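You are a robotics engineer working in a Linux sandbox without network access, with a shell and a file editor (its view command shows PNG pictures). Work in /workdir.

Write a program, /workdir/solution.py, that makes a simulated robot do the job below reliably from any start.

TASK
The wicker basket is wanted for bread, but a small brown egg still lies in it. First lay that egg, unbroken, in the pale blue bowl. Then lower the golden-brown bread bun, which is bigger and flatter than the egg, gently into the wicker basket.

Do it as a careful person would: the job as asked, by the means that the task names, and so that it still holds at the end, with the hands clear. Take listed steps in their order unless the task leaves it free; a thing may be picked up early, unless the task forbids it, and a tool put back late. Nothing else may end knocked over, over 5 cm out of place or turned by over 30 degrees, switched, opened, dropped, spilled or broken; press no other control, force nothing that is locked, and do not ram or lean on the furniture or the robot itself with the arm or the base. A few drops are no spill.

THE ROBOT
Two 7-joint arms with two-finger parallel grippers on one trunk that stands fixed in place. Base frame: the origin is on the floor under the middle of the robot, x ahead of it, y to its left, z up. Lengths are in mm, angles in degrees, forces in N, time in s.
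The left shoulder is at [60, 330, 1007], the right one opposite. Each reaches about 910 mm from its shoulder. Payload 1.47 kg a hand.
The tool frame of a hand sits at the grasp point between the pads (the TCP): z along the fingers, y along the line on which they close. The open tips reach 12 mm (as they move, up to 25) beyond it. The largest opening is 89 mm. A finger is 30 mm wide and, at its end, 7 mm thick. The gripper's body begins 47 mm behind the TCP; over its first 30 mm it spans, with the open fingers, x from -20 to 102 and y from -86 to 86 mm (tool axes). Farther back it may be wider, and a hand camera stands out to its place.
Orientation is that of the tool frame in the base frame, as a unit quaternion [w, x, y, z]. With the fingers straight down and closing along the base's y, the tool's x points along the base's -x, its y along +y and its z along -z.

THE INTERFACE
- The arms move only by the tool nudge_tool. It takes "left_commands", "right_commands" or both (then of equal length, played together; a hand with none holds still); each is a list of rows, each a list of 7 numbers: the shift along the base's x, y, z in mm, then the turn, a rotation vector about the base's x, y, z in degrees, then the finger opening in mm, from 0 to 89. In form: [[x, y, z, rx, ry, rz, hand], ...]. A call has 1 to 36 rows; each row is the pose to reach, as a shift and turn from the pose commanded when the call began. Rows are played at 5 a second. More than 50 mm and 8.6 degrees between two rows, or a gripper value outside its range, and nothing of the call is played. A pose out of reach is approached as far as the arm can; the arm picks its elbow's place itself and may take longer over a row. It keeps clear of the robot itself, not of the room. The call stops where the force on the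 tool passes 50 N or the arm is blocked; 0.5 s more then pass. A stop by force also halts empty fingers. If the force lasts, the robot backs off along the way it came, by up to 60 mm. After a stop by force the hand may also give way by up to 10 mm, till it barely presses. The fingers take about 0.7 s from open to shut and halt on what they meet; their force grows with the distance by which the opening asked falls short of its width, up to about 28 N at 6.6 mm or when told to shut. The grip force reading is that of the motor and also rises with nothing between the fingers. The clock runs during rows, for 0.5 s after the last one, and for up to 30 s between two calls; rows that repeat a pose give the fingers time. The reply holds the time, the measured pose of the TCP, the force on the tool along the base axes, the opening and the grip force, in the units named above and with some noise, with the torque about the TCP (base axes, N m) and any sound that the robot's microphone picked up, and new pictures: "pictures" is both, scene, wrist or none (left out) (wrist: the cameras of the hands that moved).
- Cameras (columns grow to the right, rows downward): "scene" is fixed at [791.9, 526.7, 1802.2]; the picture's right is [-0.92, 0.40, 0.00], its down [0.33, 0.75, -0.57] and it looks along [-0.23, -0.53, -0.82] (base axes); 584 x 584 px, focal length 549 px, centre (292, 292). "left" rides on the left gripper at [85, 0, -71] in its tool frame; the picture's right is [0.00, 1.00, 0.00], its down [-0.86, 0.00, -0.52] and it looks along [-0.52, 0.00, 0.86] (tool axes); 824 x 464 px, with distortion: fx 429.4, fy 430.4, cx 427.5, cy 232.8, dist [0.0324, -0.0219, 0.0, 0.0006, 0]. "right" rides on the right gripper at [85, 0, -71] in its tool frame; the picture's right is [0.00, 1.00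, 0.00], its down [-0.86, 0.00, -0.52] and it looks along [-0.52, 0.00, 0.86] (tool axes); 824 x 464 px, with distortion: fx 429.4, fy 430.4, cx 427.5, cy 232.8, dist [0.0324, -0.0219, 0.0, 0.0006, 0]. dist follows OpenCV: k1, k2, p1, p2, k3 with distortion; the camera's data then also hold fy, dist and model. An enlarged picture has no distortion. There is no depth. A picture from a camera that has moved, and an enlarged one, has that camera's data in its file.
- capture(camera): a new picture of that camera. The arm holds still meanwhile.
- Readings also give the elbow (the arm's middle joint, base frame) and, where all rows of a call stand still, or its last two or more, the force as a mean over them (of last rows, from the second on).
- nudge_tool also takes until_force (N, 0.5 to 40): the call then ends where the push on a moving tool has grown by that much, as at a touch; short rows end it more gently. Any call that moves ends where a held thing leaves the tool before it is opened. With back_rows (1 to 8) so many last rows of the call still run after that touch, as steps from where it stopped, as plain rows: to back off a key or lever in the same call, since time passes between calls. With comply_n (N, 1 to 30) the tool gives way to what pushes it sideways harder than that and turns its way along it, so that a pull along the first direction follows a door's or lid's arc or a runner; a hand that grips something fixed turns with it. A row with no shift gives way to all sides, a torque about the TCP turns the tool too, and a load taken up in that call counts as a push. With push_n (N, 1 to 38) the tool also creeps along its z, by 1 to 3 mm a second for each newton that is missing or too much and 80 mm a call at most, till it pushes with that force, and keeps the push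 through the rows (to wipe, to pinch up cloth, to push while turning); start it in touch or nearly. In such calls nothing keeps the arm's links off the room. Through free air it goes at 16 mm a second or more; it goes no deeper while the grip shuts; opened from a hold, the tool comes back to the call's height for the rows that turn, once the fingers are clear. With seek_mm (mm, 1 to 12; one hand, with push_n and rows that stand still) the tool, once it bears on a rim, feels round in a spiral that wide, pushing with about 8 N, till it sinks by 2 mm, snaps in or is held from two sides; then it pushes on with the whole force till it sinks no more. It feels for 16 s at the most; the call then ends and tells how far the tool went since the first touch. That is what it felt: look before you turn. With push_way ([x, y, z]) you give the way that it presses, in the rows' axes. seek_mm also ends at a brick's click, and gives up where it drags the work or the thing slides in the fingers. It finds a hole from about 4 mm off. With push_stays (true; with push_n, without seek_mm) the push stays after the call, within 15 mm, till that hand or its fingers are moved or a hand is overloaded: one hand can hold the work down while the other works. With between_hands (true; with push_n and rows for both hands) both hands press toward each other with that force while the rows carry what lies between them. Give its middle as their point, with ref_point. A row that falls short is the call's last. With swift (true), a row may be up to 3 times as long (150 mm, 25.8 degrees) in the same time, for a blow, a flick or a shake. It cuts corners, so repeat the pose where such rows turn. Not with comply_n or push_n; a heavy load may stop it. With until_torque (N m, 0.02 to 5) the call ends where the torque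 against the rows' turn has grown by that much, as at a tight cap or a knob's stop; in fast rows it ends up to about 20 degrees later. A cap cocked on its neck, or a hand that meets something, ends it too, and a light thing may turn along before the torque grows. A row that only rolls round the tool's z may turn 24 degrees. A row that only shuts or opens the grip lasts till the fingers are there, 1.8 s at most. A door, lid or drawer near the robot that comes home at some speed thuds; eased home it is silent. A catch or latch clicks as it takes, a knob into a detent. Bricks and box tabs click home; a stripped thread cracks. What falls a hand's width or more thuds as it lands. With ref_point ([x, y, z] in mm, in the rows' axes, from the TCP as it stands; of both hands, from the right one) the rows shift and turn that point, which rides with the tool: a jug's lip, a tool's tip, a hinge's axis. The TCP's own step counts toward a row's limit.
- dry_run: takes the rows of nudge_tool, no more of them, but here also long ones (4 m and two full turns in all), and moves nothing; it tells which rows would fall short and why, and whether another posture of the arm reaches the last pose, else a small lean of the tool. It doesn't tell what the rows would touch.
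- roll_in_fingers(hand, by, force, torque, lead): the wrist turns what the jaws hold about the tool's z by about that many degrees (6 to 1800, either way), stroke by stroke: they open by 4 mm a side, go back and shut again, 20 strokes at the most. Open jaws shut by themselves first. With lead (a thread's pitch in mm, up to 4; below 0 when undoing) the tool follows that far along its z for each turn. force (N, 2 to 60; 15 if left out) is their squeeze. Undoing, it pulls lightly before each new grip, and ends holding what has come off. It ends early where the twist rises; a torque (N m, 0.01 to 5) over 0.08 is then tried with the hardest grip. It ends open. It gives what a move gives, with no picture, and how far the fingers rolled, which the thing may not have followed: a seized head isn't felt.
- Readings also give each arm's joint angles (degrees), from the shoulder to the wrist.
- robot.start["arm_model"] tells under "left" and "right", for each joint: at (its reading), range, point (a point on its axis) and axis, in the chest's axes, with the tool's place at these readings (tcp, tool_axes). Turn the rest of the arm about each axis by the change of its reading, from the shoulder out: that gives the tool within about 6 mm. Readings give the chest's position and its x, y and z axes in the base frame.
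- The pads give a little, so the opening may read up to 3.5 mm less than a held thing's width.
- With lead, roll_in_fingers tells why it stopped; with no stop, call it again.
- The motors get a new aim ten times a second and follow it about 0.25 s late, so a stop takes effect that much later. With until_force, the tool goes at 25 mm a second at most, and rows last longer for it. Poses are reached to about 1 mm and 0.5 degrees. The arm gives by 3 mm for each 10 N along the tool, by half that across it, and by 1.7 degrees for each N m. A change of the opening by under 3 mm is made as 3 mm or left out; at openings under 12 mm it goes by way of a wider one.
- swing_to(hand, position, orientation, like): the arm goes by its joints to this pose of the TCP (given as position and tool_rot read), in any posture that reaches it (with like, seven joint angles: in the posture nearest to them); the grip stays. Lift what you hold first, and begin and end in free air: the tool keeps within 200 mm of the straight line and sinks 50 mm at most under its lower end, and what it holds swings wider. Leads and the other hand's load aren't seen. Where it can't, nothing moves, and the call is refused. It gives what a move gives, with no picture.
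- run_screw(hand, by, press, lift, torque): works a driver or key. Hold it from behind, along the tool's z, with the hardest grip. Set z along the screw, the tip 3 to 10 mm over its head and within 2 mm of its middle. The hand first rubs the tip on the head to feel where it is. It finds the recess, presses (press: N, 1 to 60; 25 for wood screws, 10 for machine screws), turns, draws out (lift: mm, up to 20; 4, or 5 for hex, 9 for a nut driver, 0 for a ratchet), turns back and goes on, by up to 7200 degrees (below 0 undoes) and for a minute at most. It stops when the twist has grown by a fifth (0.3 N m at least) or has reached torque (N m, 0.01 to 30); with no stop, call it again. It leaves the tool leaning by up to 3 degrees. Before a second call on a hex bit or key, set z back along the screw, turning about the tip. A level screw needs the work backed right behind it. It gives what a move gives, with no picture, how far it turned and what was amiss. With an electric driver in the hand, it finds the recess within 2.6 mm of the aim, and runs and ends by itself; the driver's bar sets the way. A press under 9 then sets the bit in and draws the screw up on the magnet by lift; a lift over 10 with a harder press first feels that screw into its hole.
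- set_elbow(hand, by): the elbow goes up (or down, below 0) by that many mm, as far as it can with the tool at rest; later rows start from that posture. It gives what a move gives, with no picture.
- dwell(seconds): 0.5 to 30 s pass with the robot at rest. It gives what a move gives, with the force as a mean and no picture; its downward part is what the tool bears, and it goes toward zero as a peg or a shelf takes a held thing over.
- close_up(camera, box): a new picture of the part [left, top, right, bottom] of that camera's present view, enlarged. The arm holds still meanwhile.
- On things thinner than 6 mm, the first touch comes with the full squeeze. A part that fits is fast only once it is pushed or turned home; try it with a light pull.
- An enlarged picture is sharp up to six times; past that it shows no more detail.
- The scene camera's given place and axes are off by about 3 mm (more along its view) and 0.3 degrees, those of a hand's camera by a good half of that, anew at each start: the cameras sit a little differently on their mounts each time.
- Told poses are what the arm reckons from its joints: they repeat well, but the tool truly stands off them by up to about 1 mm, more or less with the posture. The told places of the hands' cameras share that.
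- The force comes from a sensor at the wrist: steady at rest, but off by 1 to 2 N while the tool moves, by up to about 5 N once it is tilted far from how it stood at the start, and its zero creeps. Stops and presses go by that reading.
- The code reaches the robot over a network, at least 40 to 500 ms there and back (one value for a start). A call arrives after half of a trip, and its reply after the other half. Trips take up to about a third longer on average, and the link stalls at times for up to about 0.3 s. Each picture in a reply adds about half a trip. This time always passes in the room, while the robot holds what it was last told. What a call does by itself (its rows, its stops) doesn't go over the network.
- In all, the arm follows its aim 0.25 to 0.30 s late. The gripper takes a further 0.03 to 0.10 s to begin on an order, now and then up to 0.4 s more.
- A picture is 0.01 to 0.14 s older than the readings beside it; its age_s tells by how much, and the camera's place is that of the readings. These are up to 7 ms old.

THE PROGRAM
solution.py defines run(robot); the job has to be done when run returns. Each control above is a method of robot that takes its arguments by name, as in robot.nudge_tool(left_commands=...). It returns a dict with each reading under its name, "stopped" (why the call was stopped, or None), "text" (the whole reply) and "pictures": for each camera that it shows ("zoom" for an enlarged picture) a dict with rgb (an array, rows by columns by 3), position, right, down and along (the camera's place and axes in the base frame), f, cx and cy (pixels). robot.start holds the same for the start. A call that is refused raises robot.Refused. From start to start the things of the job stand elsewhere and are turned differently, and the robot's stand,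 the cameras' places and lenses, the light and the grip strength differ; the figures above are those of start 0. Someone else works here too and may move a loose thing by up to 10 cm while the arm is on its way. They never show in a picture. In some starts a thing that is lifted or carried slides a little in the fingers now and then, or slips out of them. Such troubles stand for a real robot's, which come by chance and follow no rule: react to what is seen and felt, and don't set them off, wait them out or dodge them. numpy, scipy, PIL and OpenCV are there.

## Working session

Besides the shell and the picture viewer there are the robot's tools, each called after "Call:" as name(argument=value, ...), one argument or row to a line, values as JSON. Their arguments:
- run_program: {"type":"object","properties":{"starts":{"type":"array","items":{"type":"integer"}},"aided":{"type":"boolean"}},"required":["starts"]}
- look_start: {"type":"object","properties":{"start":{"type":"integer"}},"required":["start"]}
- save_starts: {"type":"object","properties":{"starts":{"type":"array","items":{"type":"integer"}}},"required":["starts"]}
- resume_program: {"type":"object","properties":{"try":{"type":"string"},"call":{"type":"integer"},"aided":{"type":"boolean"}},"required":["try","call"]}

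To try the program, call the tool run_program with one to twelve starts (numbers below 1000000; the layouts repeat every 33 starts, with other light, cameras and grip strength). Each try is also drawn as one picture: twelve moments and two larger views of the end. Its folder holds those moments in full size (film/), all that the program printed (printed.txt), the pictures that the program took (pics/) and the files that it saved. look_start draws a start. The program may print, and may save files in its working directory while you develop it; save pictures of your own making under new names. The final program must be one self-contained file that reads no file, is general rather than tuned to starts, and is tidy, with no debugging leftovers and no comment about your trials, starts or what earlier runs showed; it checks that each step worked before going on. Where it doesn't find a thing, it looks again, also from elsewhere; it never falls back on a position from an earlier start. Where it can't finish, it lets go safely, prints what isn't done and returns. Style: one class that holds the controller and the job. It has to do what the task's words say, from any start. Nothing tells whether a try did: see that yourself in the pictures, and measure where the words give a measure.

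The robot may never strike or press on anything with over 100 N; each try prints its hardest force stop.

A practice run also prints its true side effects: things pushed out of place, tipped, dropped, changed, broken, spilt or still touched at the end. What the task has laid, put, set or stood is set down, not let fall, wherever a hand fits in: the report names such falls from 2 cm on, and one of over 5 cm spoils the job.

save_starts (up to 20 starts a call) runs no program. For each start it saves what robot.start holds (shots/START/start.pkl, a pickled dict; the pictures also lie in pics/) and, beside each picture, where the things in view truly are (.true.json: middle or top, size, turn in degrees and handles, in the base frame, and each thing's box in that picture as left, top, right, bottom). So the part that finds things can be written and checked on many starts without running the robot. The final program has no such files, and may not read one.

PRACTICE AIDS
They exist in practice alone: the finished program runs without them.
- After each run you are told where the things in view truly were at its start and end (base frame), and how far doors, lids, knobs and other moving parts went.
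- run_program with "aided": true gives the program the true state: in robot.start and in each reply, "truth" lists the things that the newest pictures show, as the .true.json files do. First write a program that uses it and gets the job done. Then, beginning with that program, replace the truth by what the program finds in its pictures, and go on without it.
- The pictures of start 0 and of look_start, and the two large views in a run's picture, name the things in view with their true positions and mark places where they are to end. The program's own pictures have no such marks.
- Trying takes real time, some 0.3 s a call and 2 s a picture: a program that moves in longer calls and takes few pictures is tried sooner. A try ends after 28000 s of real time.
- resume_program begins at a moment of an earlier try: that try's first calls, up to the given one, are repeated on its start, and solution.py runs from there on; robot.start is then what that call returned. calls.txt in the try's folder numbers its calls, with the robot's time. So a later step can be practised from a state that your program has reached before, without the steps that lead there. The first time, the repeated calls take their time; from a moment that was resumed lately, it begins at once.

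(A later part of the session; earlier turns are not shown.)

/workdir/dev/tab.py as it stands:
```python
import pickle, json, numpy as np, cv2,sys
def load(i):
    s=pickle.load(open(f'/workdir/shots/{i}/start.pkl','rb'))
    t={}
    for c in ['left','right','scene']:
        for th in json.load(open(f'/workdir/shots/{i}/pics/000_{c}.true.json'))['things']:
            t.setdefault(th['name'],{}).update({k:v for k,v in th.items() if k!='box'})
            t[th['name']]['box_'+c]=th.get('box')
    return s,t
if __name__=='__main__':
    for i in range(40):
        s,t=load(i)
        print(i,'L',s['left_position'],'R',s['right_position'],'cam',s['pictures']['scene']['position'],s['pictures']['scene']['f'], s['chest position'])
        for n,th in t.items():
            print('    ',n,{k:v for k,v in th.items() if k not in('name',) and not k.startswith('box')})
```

View /workdir/dev/scenes0.png

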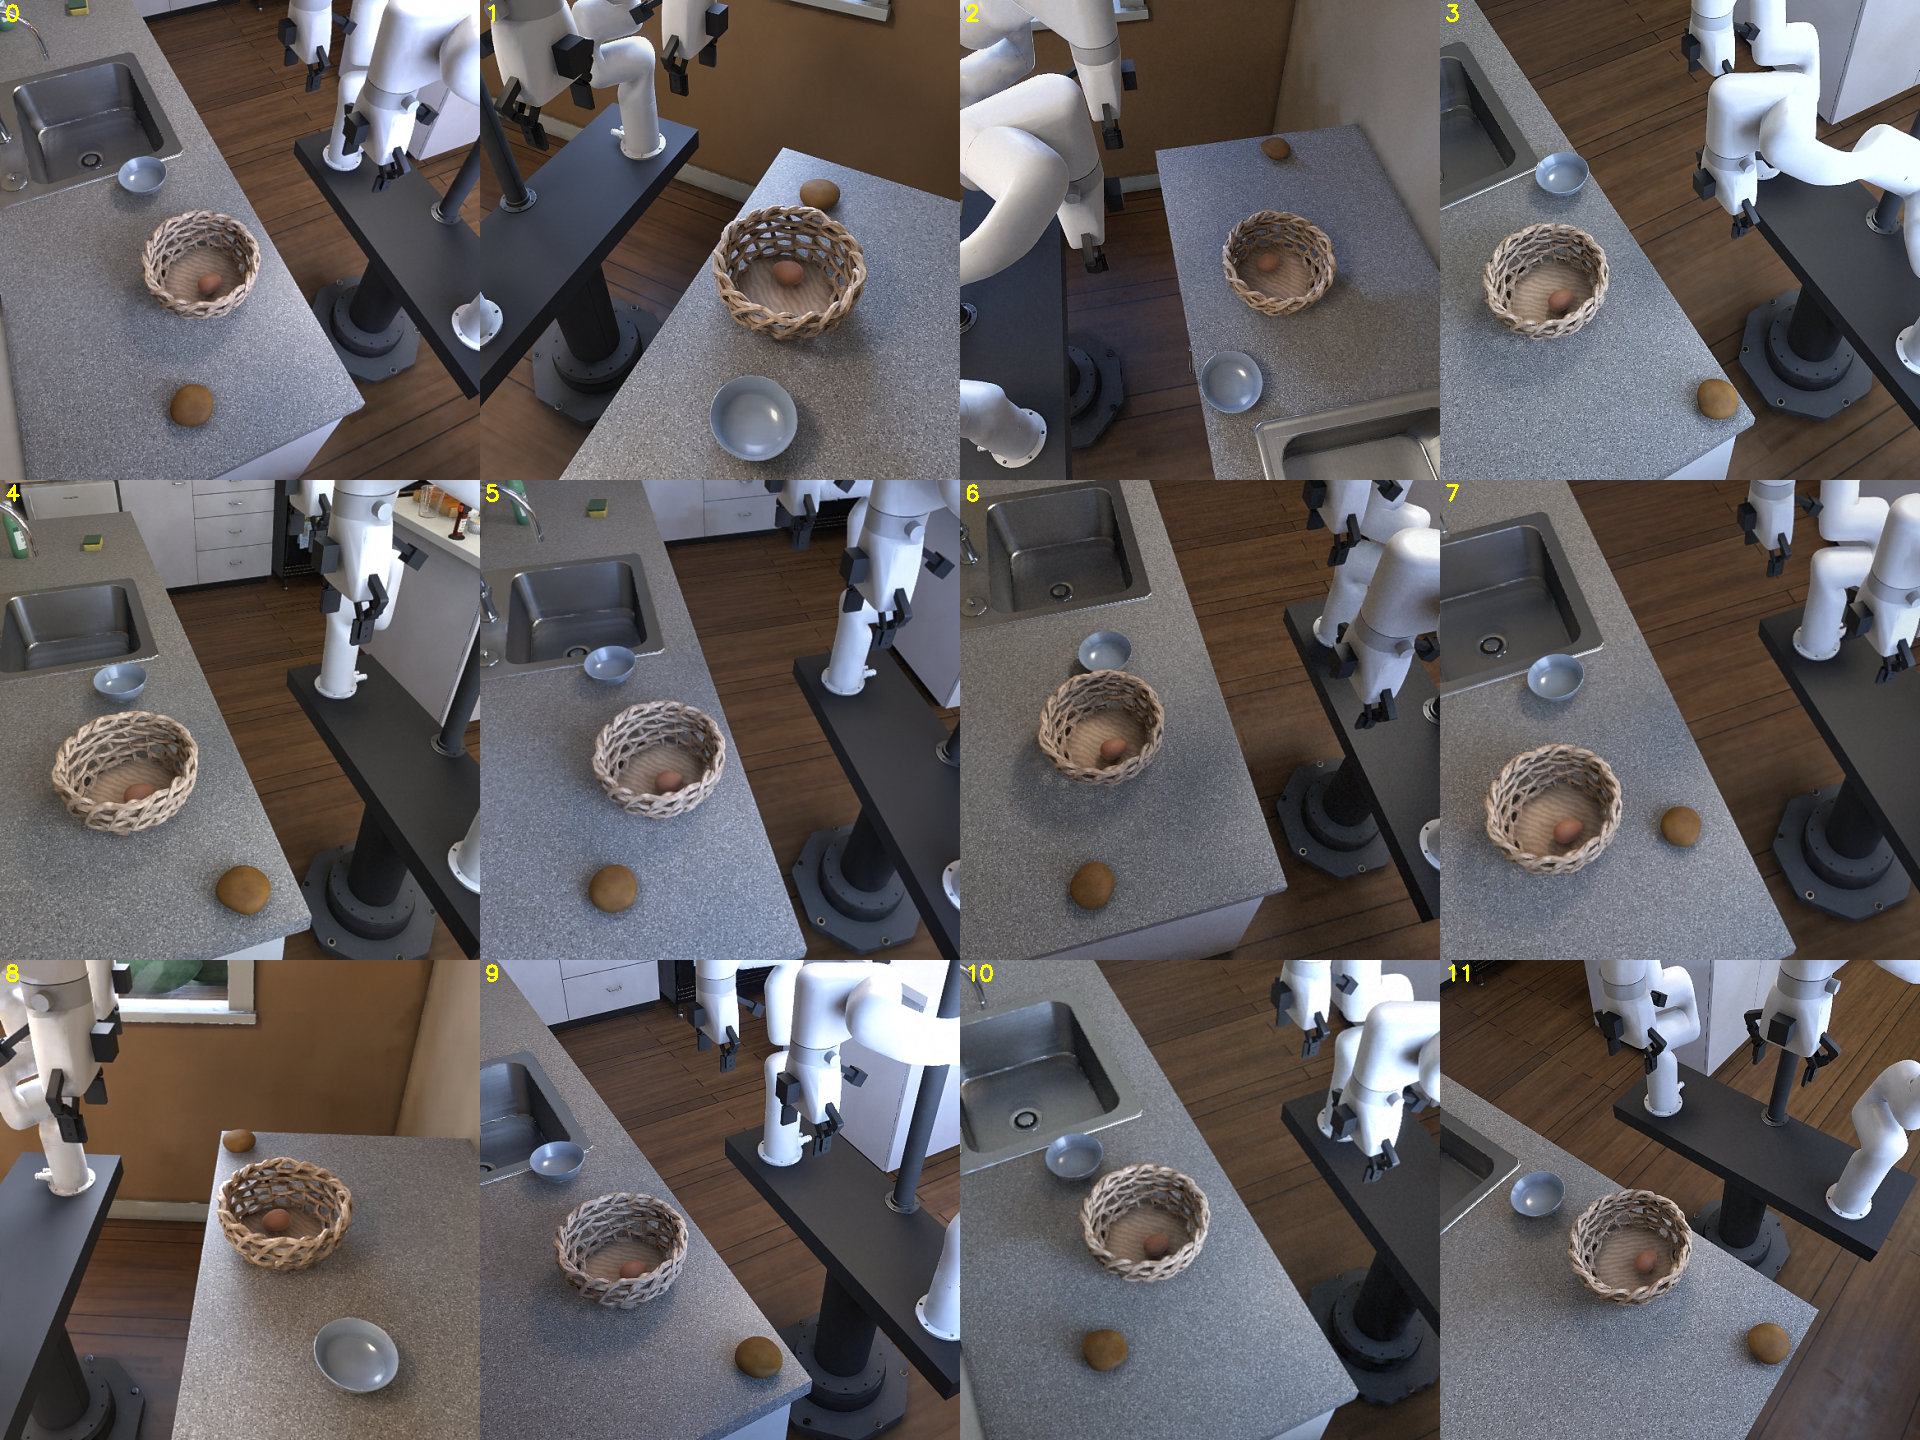

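View /workdir/dev/scenes1.png

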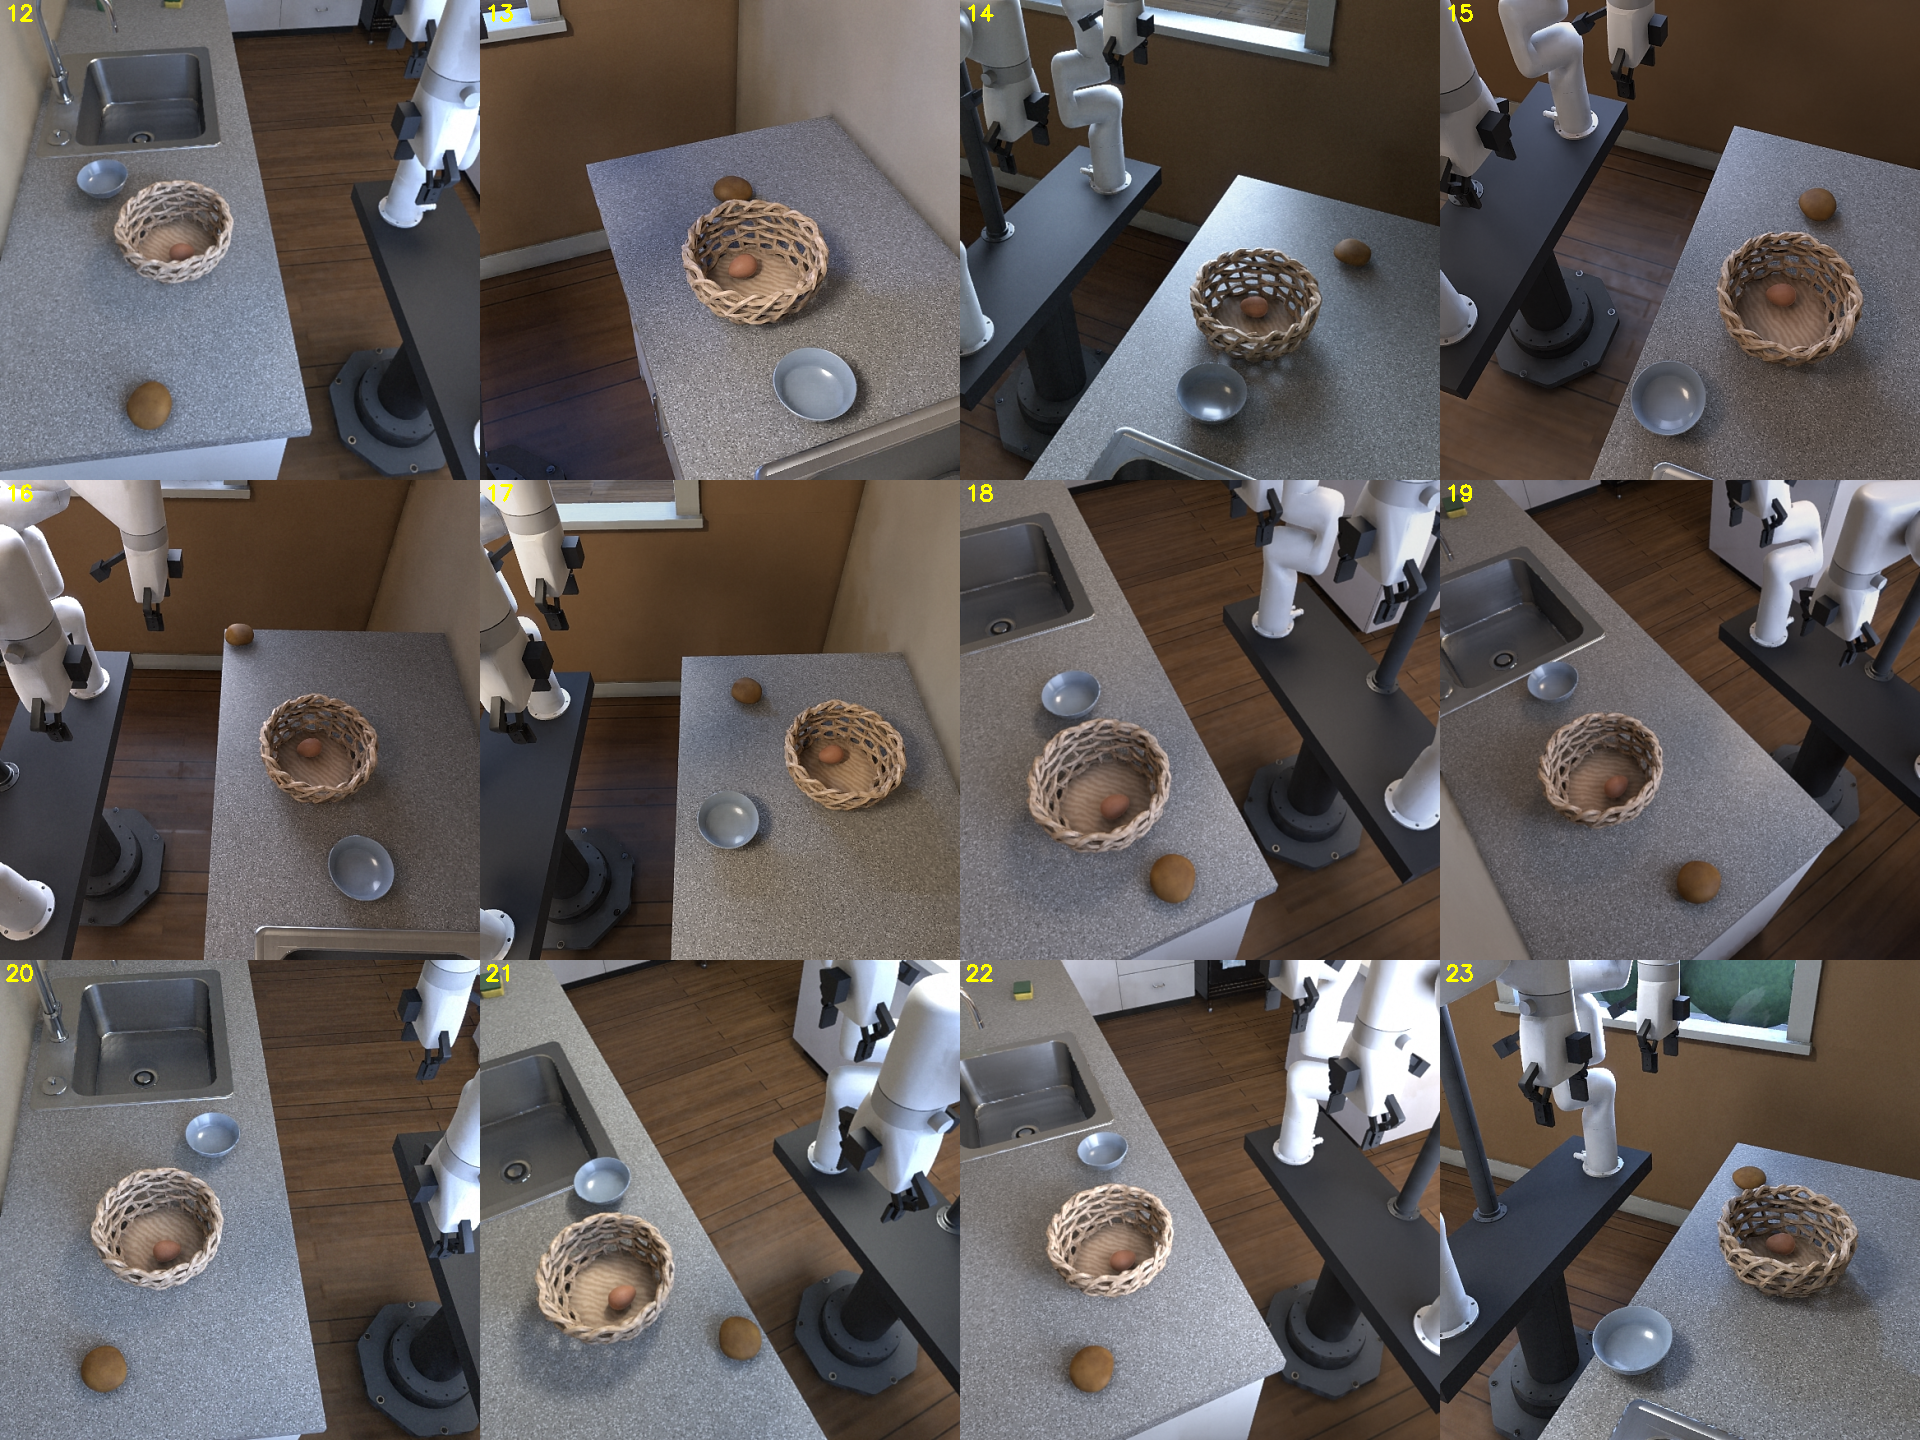

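View /workdir/dev/scenes2.png

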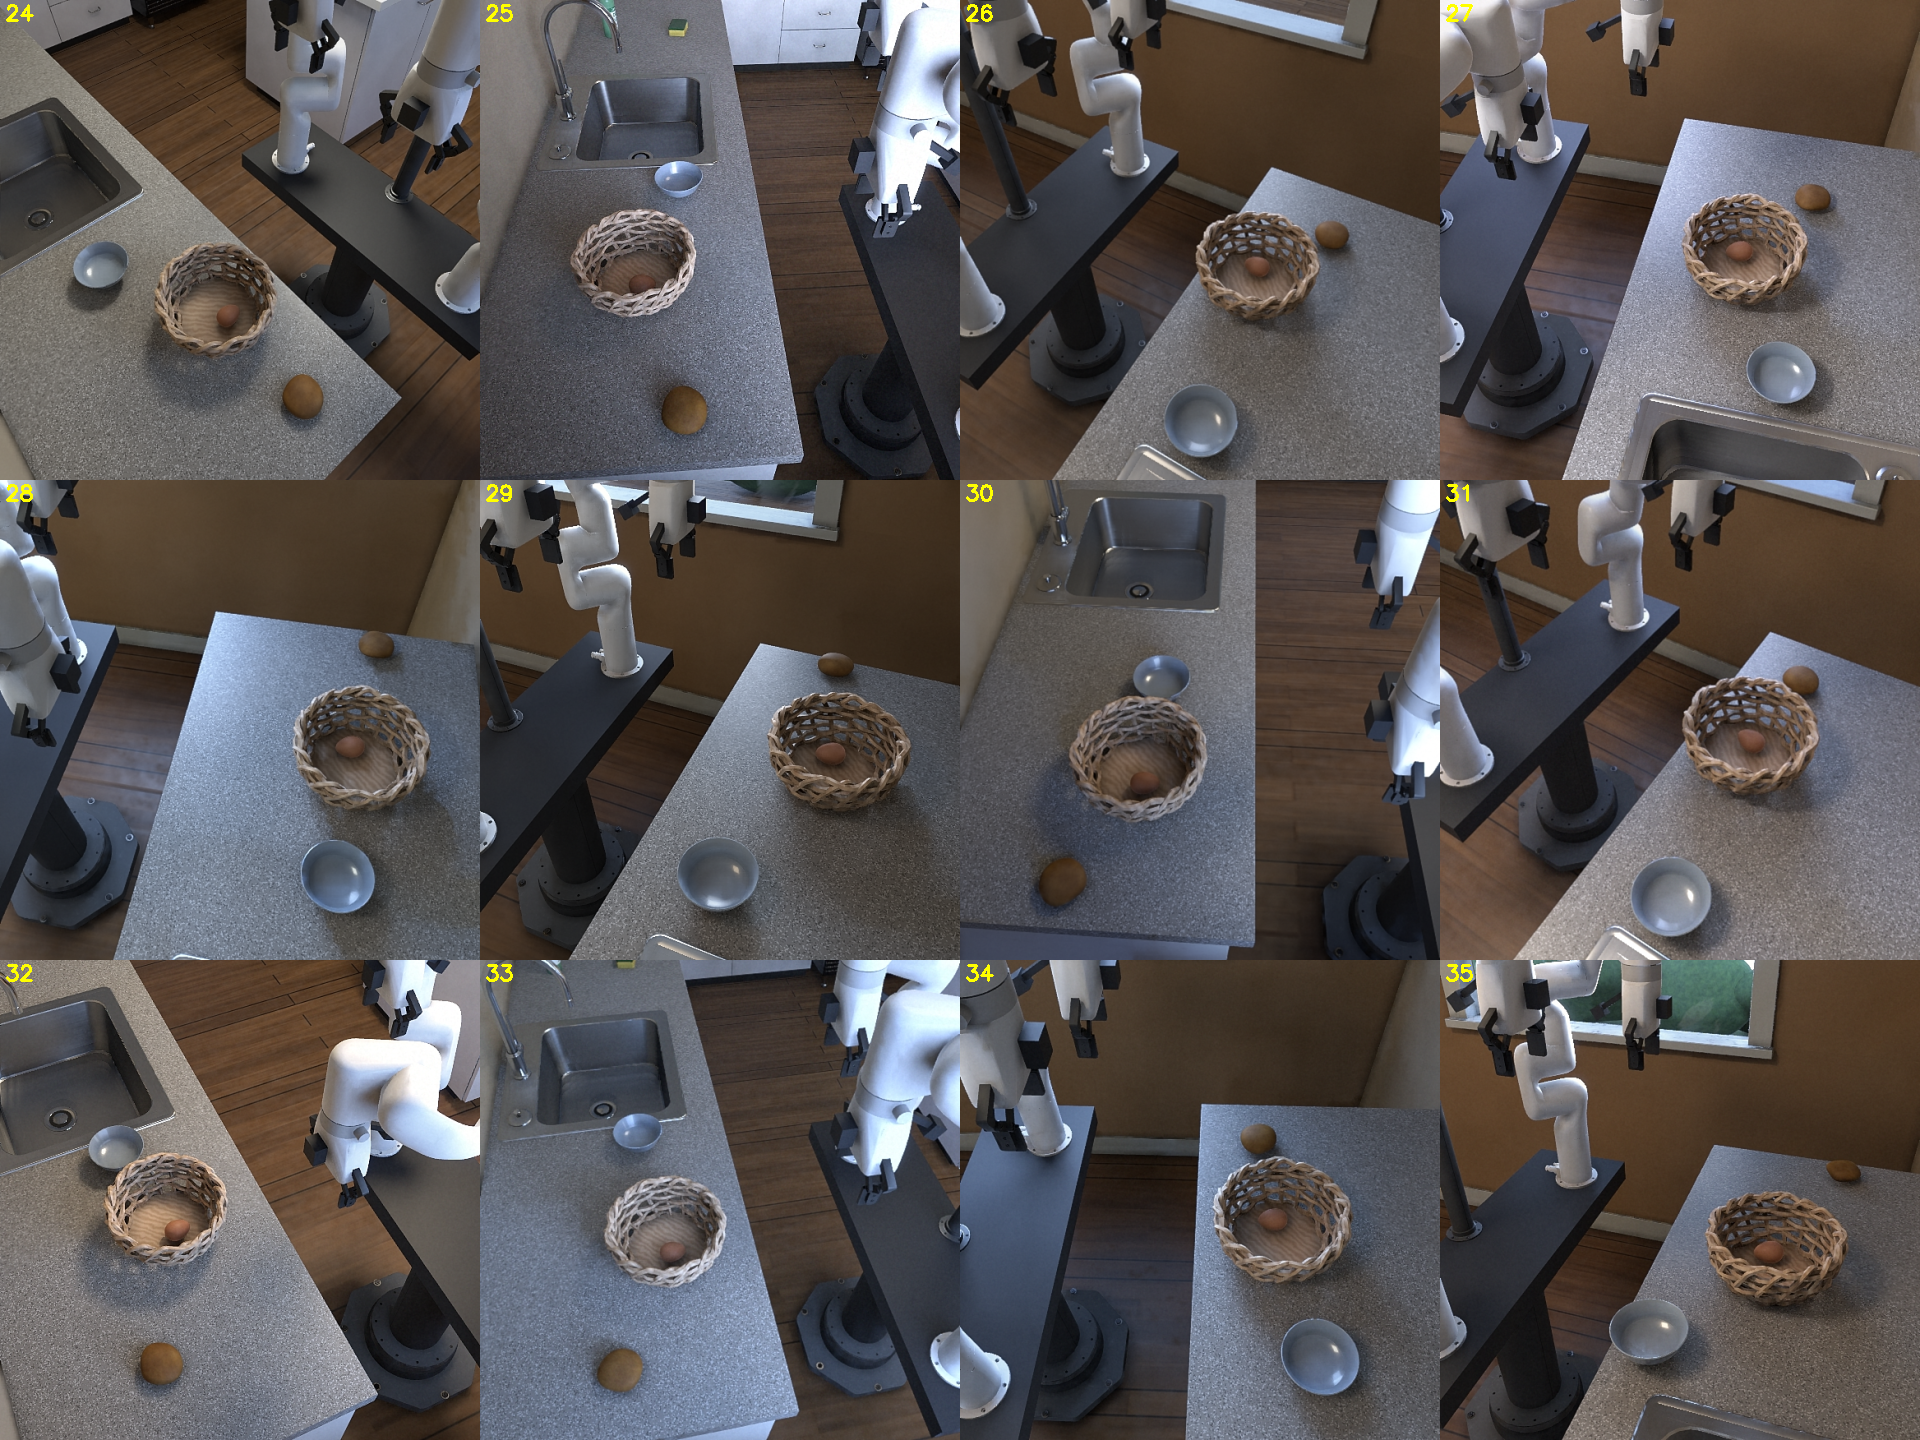

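```bash
cd /workdir; cat > dev/m2.py <<'E'
import sys; sys.path.insert(0,'/workdir/dev')
from tab import *
from PIL import Image
ims=[]
for i,b in [(16,(0,0,290,340)),(24,(294,0,584,340)),(8,(0,0,290,340)),(31,(0,0,290,340))]:
    s,t=load(i); im=s['pictures']['scene']['rgb'][b[1]:b[3],b[0]:b[2]]
    ims.append(cv2.resize(im,None,fx=1.7,fy=1.7,interpolation=cv2.INTER_CUBIC))
Image.fromarray(np.hstack(ims)).save('dev/grip.png')
E
python3 dev/m2.py
```

```text
(no output)
```

View /workdir/dev/grip.png

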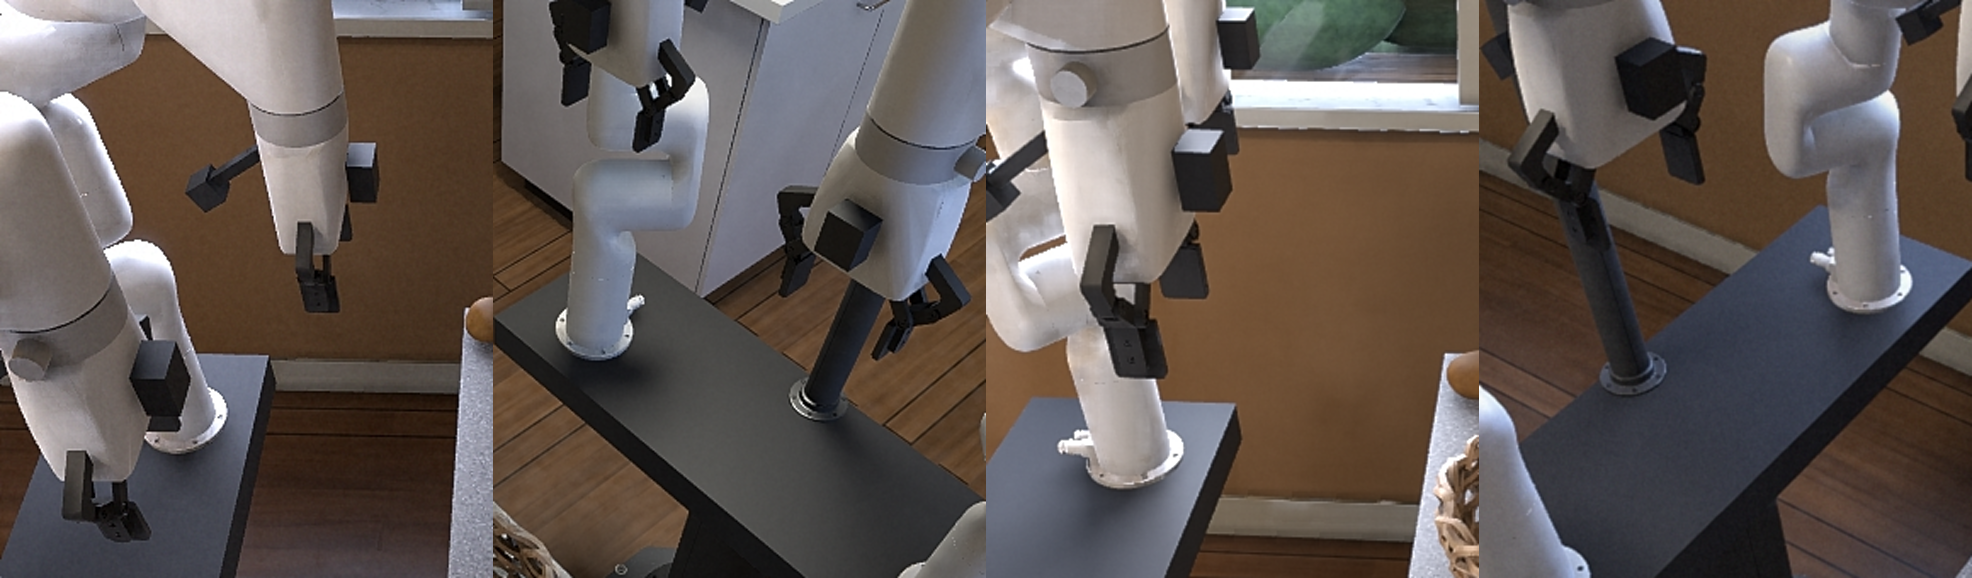

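```bash
cd /workdir; cat > dev/base.py <<'E'
import numpy as np, cv2, pickle
from scipy.spatial.transform import Rotation as Rot
DOWN=np.diag([-1.,1.,-1.])
def pose_rot(yaw=0,pitch=0,roll=0):
    return Rot.from_euler('z',yaw,degrees=True).as_matrix()@DOWN@Rot.from_euler('y',pitch,degrees=True).as_matrix()@Rot.from_euler('x',roll,degrees=True).as_matrix()
class B:
    def __init__(s,robot):
        s.r=robot; s.last=robot.start; s.open={h:robot.start[h+'_grip_width'] for h in('left','right')}; s.n=0; s.log=[]
        for h in s.open: s.open[h]=min(89,s.open[h])
    def pos(s,h): return np.array(s.last[h+'_position'])
    def rot(s,h):
        w,x,y,z=s.last[h+'_tool_rot']; return Rot.from_quat([x,y,z,w]).as_matrix()
    def rows(s,h,p,R,o,step):
        d=np.zeros(3) if p is None else np.array(p,float)-s.pos(h)
        rv=np.zeros(3) if R is None else Rot.from_matrix(R@s.rot(h).T).as_rotvec(degrees=True)
        n=int(max(1,np.ceil(np.linalg.norm(d)/step),np.ceil(np.linalg.norm(rv)/8)))
        return [[*(d*k/n),*(rv*k/n),o] for k in range(1,n+1)]
    def move(s,h,p=None,R=None,o=None,step=40,hold=0,tag='',**kw):
        if o is not None: s.open[h]=o
        rows=s.rows(h,p,R,s.open[h],step); rows+= [rows[-1]]*hold
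        rows=[[float(v) for v in r] for r in rows]
        s.last=s.r.nudge_tool(**{h+'_commands':rows},**kw); s.show(h,tag); s.keep(s.last,tag); return s.last
    def show(s,h,tag=''):
        l=s.last
        print(tag,h,'t',l['clock'],l[h+'_position'],'F',l[h+'_wrist_force'],'T',l[h+'_wrist_torque'],'w',l[h+'_grip_width'],'f',l[h+'_finger_force'],'stop',l['stopped'])
    def keep(s,rep,tag):
        if rep.get('pictures'):
            s.log.append((tag,rep)); 
    def snap(s,cam,tag=''):
        rep=s.r.capture(camera=cam); s.keep(rep,tag); return rep
    def zoom(s,cam,box,tag=''):
        rep=s.r.close_up(camera=cam,box=[int(v) for v in box]); s.keep(rep,tag); return rep
    def save(s): pickle.dump(s.log,open('log.pkl','wb'))
def proj(c,P):
    d=np.array(P,float)-c['position']; z=d@c['along']
    return np.array([c['cx']+c['f']*(d@c['right'])/z,c['cy']+c['f']*(d@c['down'])/z])
def truth(rep):
    t=rep['truth']
    if isinstance(t,dict): t=t['things']
    return {x['name']:x for x in t}
E
cat dev/base.py > solution.py; cat >> solution.py <<'E'
def run(robot):
    b=B(robot); T=truth(robot.start); print(robot.start['truth'])
    sc=robot.start['pictures']['scene']
    # hand seen side-on by the scene camera
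    a=sc['along']; P=sc['position']+a*620+sc['right']*0+sc['down']*60
    P=np.array([640,250,1200.])
    yaw=np.degrees(np.arctan2(a[1],a[0]))+90
    r=b.move('left',P,pose_rot(yaw),tag='side'); print(r['text'])
    u=proj(sc,P+[0,0,70])
    r=b.zoom('scene',[u[0]-130,u[1]-130,u[0]+130,u[1]+130],'side'); print(r['text'])
    b.move('left',P,pose_rot(yaw+90),tag='front')
    for o in [89,80,70,60,50,43,30,10,0]:
        r=b.move('left',o=o,hold=2,tag=f'o{o}',pictures='wrist' if o in(89,70,60,43,0) else 'none')
        if o in (89,60,43): b.zoom('scene',[u[0]-130,u[1]-130,u[0]+130,u[1]+130],f'front{o}')
    for o in [60,57,54,53,52,50,49.5,89]:
        r=b.move('left',o=o,tag=f'o{o}')
    print(r['text'])
    c=np.array(T['bun']['centre'])
    for dz in (200,110):
        b.move('left',c+[0,0,dz],pose_rot(0),tag=f'bun{dz}',pictures='wrist')
    b.move('left',c+[0,0,250],pose_rot(0))
    b.move('left',[450,330,1250],pose_rot(0))
    c=np.array(T['egg']['centre'])
    b.move('right',c+[0,0,300],pose_rot(0),tag='egg300',pictures='both')
    b.move('right',c+[0,0,140],pose_rot(0),tag='egg140',pictures='wrist')
    c=np.array(T['wicker basket']['centre'])
    b.move('right',c+[40,0,200],pose_rot(0,25),tag='basket',pictures='wrist')
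    b.move('right',c+[40,0,200],pose_rot(0,-25),tag='basket',pictures='wrist')
    c=np.array(T['blue bowl']['centre'])
    b.move('right',c+[0,0,200],pose_rot(0),tag='bowl',pictures='wrist')
    b.move('right',c+[0,0,100],pose_rot(0),tag='bowl',pictures='wrist')
    b.save()
E
```

```text
(no output)
```

Call:
run_program(
  starts=[0],
  aided=true,
)

```text
start 0: the program ran to its end; ended at 38 s after 33 calls; force stops 0; side effects: none; picture: runs/003_start0/film.png
truly, at the start (base frame, mm): egg middle [661.0, 46.0, 935.0], turned -86.0 degrees; blue bowl middle [706.0, -309.0, 935.0], turned 153.0 degrees; bun middle [788.0, 275.0, 928.0]; wicker basket middle [668.0, 20.0, 960.0], turned 180.0 degrees
truly, at the end (base frame, mm): egg middle [661.0, 46.0, 935.0], turned -86.0 degrees; blue bowl middle [706.0, -309.0, 935.0], turned 153.0 degrees; bun middle [788.0, 275.0, 928.0]; wicker basket middle [668.0, 20.0, 960.0], turned 180.0 degrees; plug middle [1022.0, -460.0, 926.0], turned -90.0 degrees; tap spout middle [950.0, -650.0, 1182.0], turned to 0.0 degrees (shut 0.0, open 60.0)
truly, parts that move: tap spout turns from 0 (shut) to 60 (open) degrees: 0 at the start, 0 to 0 on the way, 0 at the end
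.0] F [-0.4, 0.0, 0.0] T [0.0, -0.06, 0.0] w 54.0 f 0.1 stop None
o53 left t 20.3 [602.2, 231.7, 1204.0] F [-0.3, 0.0, 0.0] T [0.0, -0.05, 0.0] w 54.0 f 0.0 stop None
o52 left t 21.5 [602.2, 231.7, 1204.0] F [-0.4, 0.0, -0.1] T [0.01, -0.06, 0.0] w 51.2 f 0.1 stop None
o50 left t 22.3 [602.2, 231.7, 1204.0] F [-0.3, 0.0, -0.2] T [0.0, -0.05, 0.0] w 51.2 f 0.0 stop None
o49.5 left t 23.1 [602.2, 231.7, 1204.0] F [-0.4, 0.1, -0.1] T [-0.01, -0.06, 0.01] w 51.2 f 0.1 stop None
o89 left t 24.2 [602.2, 231.7, 1204.0] F [-0.4, 0.0, -0.2] T [0.01, -0.06, 0.0] w 88.8 f 0.1 stop None
clock: 24.2
left_position: [602.2, 231.7, 1204.0]
left_tool_rot: [0.005, 0.069, 0.998, -0.001]
left_wrist_force: [-0.4, 0.0, -0.2]
left_mean force: [-0.35, -0.02, -0.13]
left_wrist_torque: [0.01, -0.06, 0.0]
left_grip_width: 88.8
left_finger_force: 0.1
left_joint angles: [-3.8, 43.1, 70.4, 21.6, -53.2, 125.8, -166.1]
left_elbow: [276.1, 295.1, 1209.2]
right_position: [344.1, -186.3, 1230.3]
right_tool_rot: [-0.001, 0.001, 1.0, 0.001]
right_wrist_force: [0.0, 0.0, 0.0]
right_mean force: [-0.01, 0.01, -0.14]
right_wrist_torque: [0.0, 0.0, 0.0]
right_grip_width: 88.8
right_finger_force: 0.0
right_joint angles: [65.5, -25.2, -24.6, 93.6, -10.7, 109.2, -140.5]
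right_elbow: [46.0, -413.0, 1291.8]
left joints allow a turn about the tool's z of: [10.0, -340.0]
chest position: [-0.1, 0.1, 1007.0]
chest axes: [[1.0, 0.0, 0.0], [0.0, 1.0, 0.0], [0.0, 0.0, 1.0]]
bun200 left t 25.0 [605.1, 232.5, 1201.5] F [-0.6, 0.3, -0.2] T [-0.04, -0.1, 0.01] w 88.8 f 0.1 stop None
bun110 left t 26.2 [628.9, 238.5, 1176.7] F [-0.7, 0.2, 0.2] T [-0.03, -0.11, 0.01] w 88.8 f 0.1 stop None
 left t 26.9 [630.6, 239.4, 1176.4] F [-0.7, -0.1, 0.0] T [0.01, -0.09, 0.01] w 88.8 f 0.1 stop None
 left t 29.0 [449.8, 329.9, 1250.1] F [-0.9, -0.2, -0.8] T [0.03, -0.13, 0.01] w 88.8 f 0.1 stop None
egg300 right t 31.4 [509.6, -65.2, 1232.1] F [-0.2, 0.4, 0.3] T [-0.05, -0.03, 0.0] w 88.8 f 0.1 stop None
egg140 right t 32.5 [529.9, -51.3, 1208.0] F [-0.5, 0.0, -0.3] T [-0.01, -0.07, 0.0] w 88.8 f 0.1 stop None
basket right t 33.6 [531.1, -51.4, 1206.4] F [-0.2, 0.1, -0.2] T [-0.01, -0.02, 0.0] w 88.8 f 0.1 stop None
basket right t 34.5 [555.6, -41.2, 1196.9] F [-0.2, 0.0, -0.4] T [0.0, -0.05, 0.0] w 88.8 f 0.1 stop None
bowl right t 36.3 [638.4, -193.4, 1161.5] F [0.0, 0.2, 0.4] T [-0.03, 0.0, 0.01] w 88.8 f 0.1 stop None
bowl right t 38.1 [706.4, -309.1, 1034.8] F [0.0, 0.1, -0.4] T [-0.03, 0.0, 0.01] w 88.8 f 0.0 stop None
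```

```bash
cd /workdir; ls runs/003_start0 runs/003_start0/pics; cat runs/003_start0/calls.txt | cut -c1-200 | head -40; grep -v '^\(left_\|right_\|chest\|clock\)' runs/003_start0/printed.txt | cut -c1-400 | head -50
```

```text
runs/003_start0:
calls.txt
film
film.png
log.pkl
pics
printed.txt
solution.py

runs/003_start0/pics:
000_left.json
000_left.png
000_right.json
000_right.png
000_scene.json
000_scene.png
002_zoom.json
002_zoom.png
004_left.json
004_left.png
006_zoom.json
006_zoom.png
008_left.json
008_left.png
009_left.json
009_left.png
010_zoom.json
010_zoom.png
013_left.json
013_left.png
014_zoom.json
014_zoom.png
017_left.json
017_left.png
028_left.json
028_left.png
029_left.json
029_left.png
033_right.json
033_right.png
033_scene.json
033_scene.png
034_right.json
034_right.png
035_right.json
035_right.png
036_right.json
036_right.png
037_right.json
037_right.png
038_right.json
038_right.png
1 2.7 s nudge_tool
2 2.7 s close_up
3 3.9 s nudge_tool
4 5.1 s nudge_tool
5 5.2 s close_up
6 6.6 s nudge_tool
7 7.9 s nudge_tool
8 9.3 s nudge_tool
9 9.4 s close_up
10 10.8 s nudge_tool
11 12.1 s nudge_tool
12 12.2 s close_up
13 13.6 s nudge_tool
14 14.9 s nudge_tool
15 16.3 s nudge_tool
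16 17.5 s nudge_tool
17 18.3 s nudge_tool
18 19.5 s nudge_tool
19 20.3 s nudge_tool
20 21.5 s nudge_tool
21 22.3 s nudge_tool
22 23.1 s nudge_tool
23 24.2 s nudge_tool
24 25.0 s nudge_tool
25 26.2 s nudge_tool
26 26.9 s nudge_tool
27 29.0 s nudge_tool
28 31.4 s nudge_tool
29 32.5 s nudge_tool
30 33.6 s nudge_tool
31 34.5 s nudge_tool
32 36.3 s nudge_tool
33 38.1 s nudge_tool
[{'name': 'egg', 'centre': [661.0, 46.0, 935.0], 'size': [43.0, 43.0, 57.0], 'yaw': -86.0, 'tilt': 98, 'foot_top_z': [904.0, 967.0]}, {'name': 'blue bowl', 'centre': [706.0, -309.0, 935.0], 'size': [124.0, 118.0, 49.0], 'yaw': 153.0, 'tilt': 0, 'foot_top_z': [910.0, 959.0]}, {'name': 'bun', 'centre': [788.0, 275.0, 928.0], 'corners': [[800.0, 239.0, 929.0], [827.0, 289.0, 928.0], [774.0, 313.0, 92
side left t 2.7 [598.4, 227.9, 1204.9] F [-0.3, -0.1, -0.5] T [0.03, -0.06, 0.01] w 88.8 f 0.0 stop None
left hand out of reach, approached as far as the arm can: row 7 (row 7: joint 7 at its end (1 is at the shoulder); short by 10.0 mm and 1.0 degrees)
left joints allow a turn about the tool's z of: [0.0, -350.0]
2.25 times; it has an f, cx and cy of its own
front left t 3.9 [602.2, 232.0, 1204.0] F [-0.2, 0.4, 0.1] T [-0.04, -0.03, 0.01] w 88.8 f 0.1 stop None
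o89 left t 5.1 [602.2, 231.7, 1204.0] F [-0.3, -0.1, -0.1] T [0.02, -0.05, 0.0] w 88.8 f 0.0 stop None
o80 left t 6.6 [602.2, 231.7, 1204.0] F [-0.4, 0.0, 0.0] T [0.01, -0.07, 0.0] w 80.0 f 0.0 stop None
o70 left t 7.9 [602.2, 231.7, 1204.0] F [-0.2, -0.2, 0.0] T [0.03, -0.04, 0.0] w 70.0 f 0.0 stop None
o60 left t 9.3 [602.2, 231.7, 1204.0] F [-0.3, -0.1, 0.0] T [0.01, -0.05, 0.0] w 60.0 f 0.1 stop None
o50 left t 10.8 [602.2, 231.7, 1204.0] F [-0.4, -0.2, -0.1] T [0.03, -0.07, 0.01] w 50.0 f 0.1 stop None
o43 left t 12.1 [602.2, 231.7, 1204.0] F [-0.4, 0.0, -0.1] T [0.01, -0.06, 0.0] w 42.8 f 0.0 stop None
o30 left t 13.6 [602.2, 231.7, 1204.0] F [-0.2, 0.0, 0.0] T [0.0, -0.03, 0.0] w 30.0 f 0.0 stop None
o10 left t 14.9 [602.2, 231.7, 1204.0] F [-0.2, -0.1, 0.0] T [0.01, -0.04, 0.0] w 10.0 f 0.1 stop None
o0 left t 16.3 [602.2, 231.7, 1204.0] F [-0.3, -0.1, 0.0] T [0.03, -0.05, 0.01] w 0.0 f 22.2 stop None
o60 left t 17.5 [602.2, 231.7, 1204.0] F [-0.3, 0.0, 0.0] T [0.01, -0.05, 0.0] w 60.0 f 0.0 stop None
o57 left t 18.3 [602.2, 231.7, 1204.0] F [-0.4, -0.1, -0.1] T [0.02, -0.07, 0.0] w 57.2 f 0.1 stop None
o54 left t 19.5 [602.2, 231.7, 1204.0] F [-0.4, 0.0, 0.0] T [0.0, -0.06, 0.0] w 54.0 f 0.1 stop None
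o53 left t 20.3 [602.2, 231.7, 1204.0] F [-0.3, 0.0, 0.0] T [0.0, -0.05, 0.0] w 54.0 f 0.0 stop None
o52 left t 21.5 [602.2, 231.7, 1204.0] F [-0.4, 0.0, -0.1] T [0.01, -0.06, 0.0] w 51.2 f 0.1 stop None
o50 left t 22.3 [602.2, 231.7, 1204.0] F [-0.3, 0.0, -0.2] T [0.0, -0.05, 0.0] w 51.2 f 0.0 stop None
o49.5 left t 23.1 [602.2, 231.7, 1204.0] F [-0.4, 0.1, -0.1] T [-0.01, -0.06, 0.01] w 51.2 f 0.1 stop None
o89 left t 24.2 [602.2, 231.7, 1204.0] F [-0.4, 0.0, -0.2] T [0.01, -0.06, 0.0] w 88.8 f 0.1 stop None
left joints allow a turn about the tool's z of: [10.0, -340.0]
bun200 left t 25.0 [605.1, 232.5, 1201.5] F [-0.6, 0.3, -0.2] T [-0.04, -0.1, 0.01] w 88.8 f 0.1 stop None
bun110 left t 26.2 [628.9, 238.5, 1176.7] F [-0.7, 0.2, 0.2] T [-0.03, -0.11, 0.01] w 88.8 f 0.1 stop None
 left t 26.9 [630.6, 239.4, 1176.4] F [-0.7, -0.1, 0.0] T [0.01, -0.09, 0.01] w 88.8 f 0.1 stop None
 left t 29.0 [449.8, 329.9, 1250.1] F [-0.9, -0.2, -0.8] T [0.03, -0.13, 0.01] w 88.8 f 0.1 stop None
egg300 right t 31.4 [509.6, -65.2, 1232.1] F [-0.2, 0.4, 0.3] T [-0.05, -0.03, 0.0] w 88.8 f 0.1 stop None
egg140 right t 32.5 [529.9, -51.3, 1208.0] F [-0.5, 0.0, -0.3] T [-0.01, -0.07, 0.0] w 88.8 f 0.1 stop None
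basket right t 33.6 [531.1, -51.4, 1206.4] F [-0.2, 0.1, -0.2] T [-0.01, -0.02, 0.0] w 88.8 f 0.1 stop None
basket right t 34.5 [555.6, -41.2, 1196.9] F [-0.2, 0.0, -0.4] T [0.0, -0.05, 0.0] w 88.8 f 0.1 stop None
bowl right t 36.3 [638.4, -193.4, 1161.5] F [0.0, 0.2, 0.4] T [-0.03, 0.0, 0.01] w 88.8 f 0.1 stop None
bowl right t 38.1 [706.4, -309.1, 1034.8] F [0.0, 0.1, -0.4] T [-0.03, 0.0, 0.01] w 88.8 f 0.0 stop None
```

View /workdir/runs/003_start0/film.png

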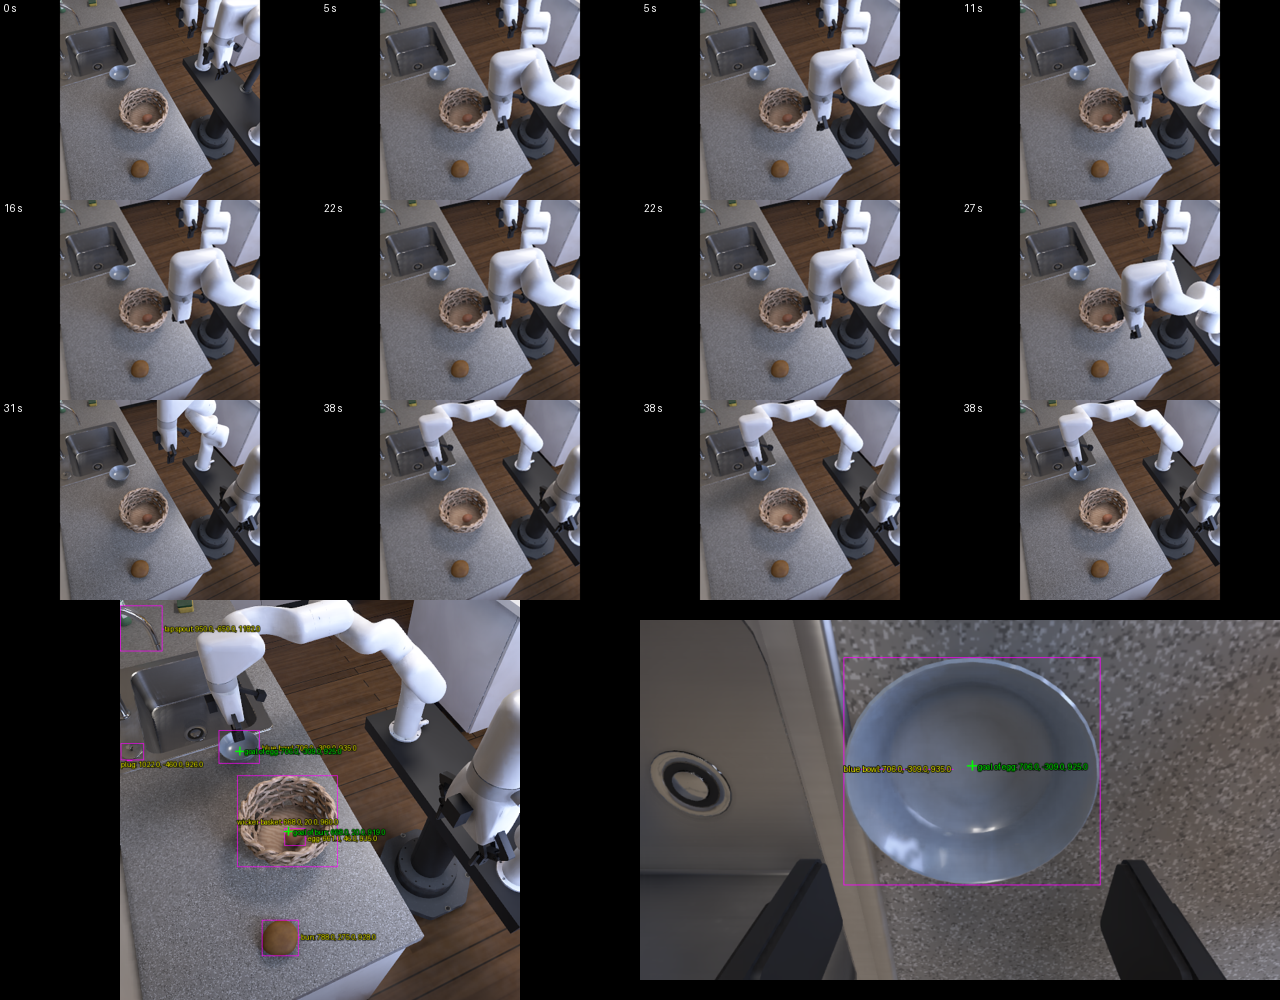

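```bash
cd /workdir; python3 -c "
from PIL import Image; import numpy as np
d='runs/003_start0/pics/'
Image.fromarray(np.hstack([np.array(Image.open(d+f).convert('RGB')) for f in ['002_zoom.png','010_zoom.png','014_zoom.png']])).save('dev/a.png')
"; cat runs/003_start0/pics/002_zoom.json; sed -n 1,30p runs/003_start0/printed.txt | cut -c1-300 | tail -8
```

```text
{"position": [791.9, 526.7, 1802.2], "right": [-0.9179, 0.3967, 0.0], "down": [0.3253, 0.7527, -0.5724], "along": [-0.2271, -0.5254, -0.82], "f": 1234.1, "cx": 233.6, "cy": 199.9, "age_s": 0.048}chest axes: [[1.0, 0.0, -0.0001], [0.0, 1.0, 0.0], [0.0001, 0.0, 1.0]]
2.25 times; it has an f, cx and cy of its own
front left t 3.9 [602.2, 232.0, 1204.0] F [-0.2, 0.4, 0.1] T [-0.04, -0.03, 0.01] w 88.8 f 0.1 stop None
o89 left t 5.1 [602.2, 231.7, 1204.0] F [-0.3, -0.1, -0.1] T [0.02, -0.05, 0.0] w 88.8 f 0.0 stop None
o80 left t 6.6 [602.2, 231.7, 1204.0] F [-0.4, 0.0, 0.0] T [0.01, -0.07, 0.0] w 80.0 f 0.0 stop None
o70 left t 7.9 [602.2, 231.7, 1204.0] F [-0.2, -0.2, 0.0] T [0.03, -0.04, 0.0] w 70.0 f 0.0 stop None
o60 left t 9.3 [602.2, 231.7, 1204.0] F [-0.3, -0.1, 0.0] T [0.01, -0.05, 0.0] w 60.0 f 0.1 stop None
o50 left t 10.8 [602.2, 231.7, 1204.0] F [-0.4, -0.2, -0.1] T [0.03, -0.07, 0.01] w 50.0 f 0.1 stop None
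```

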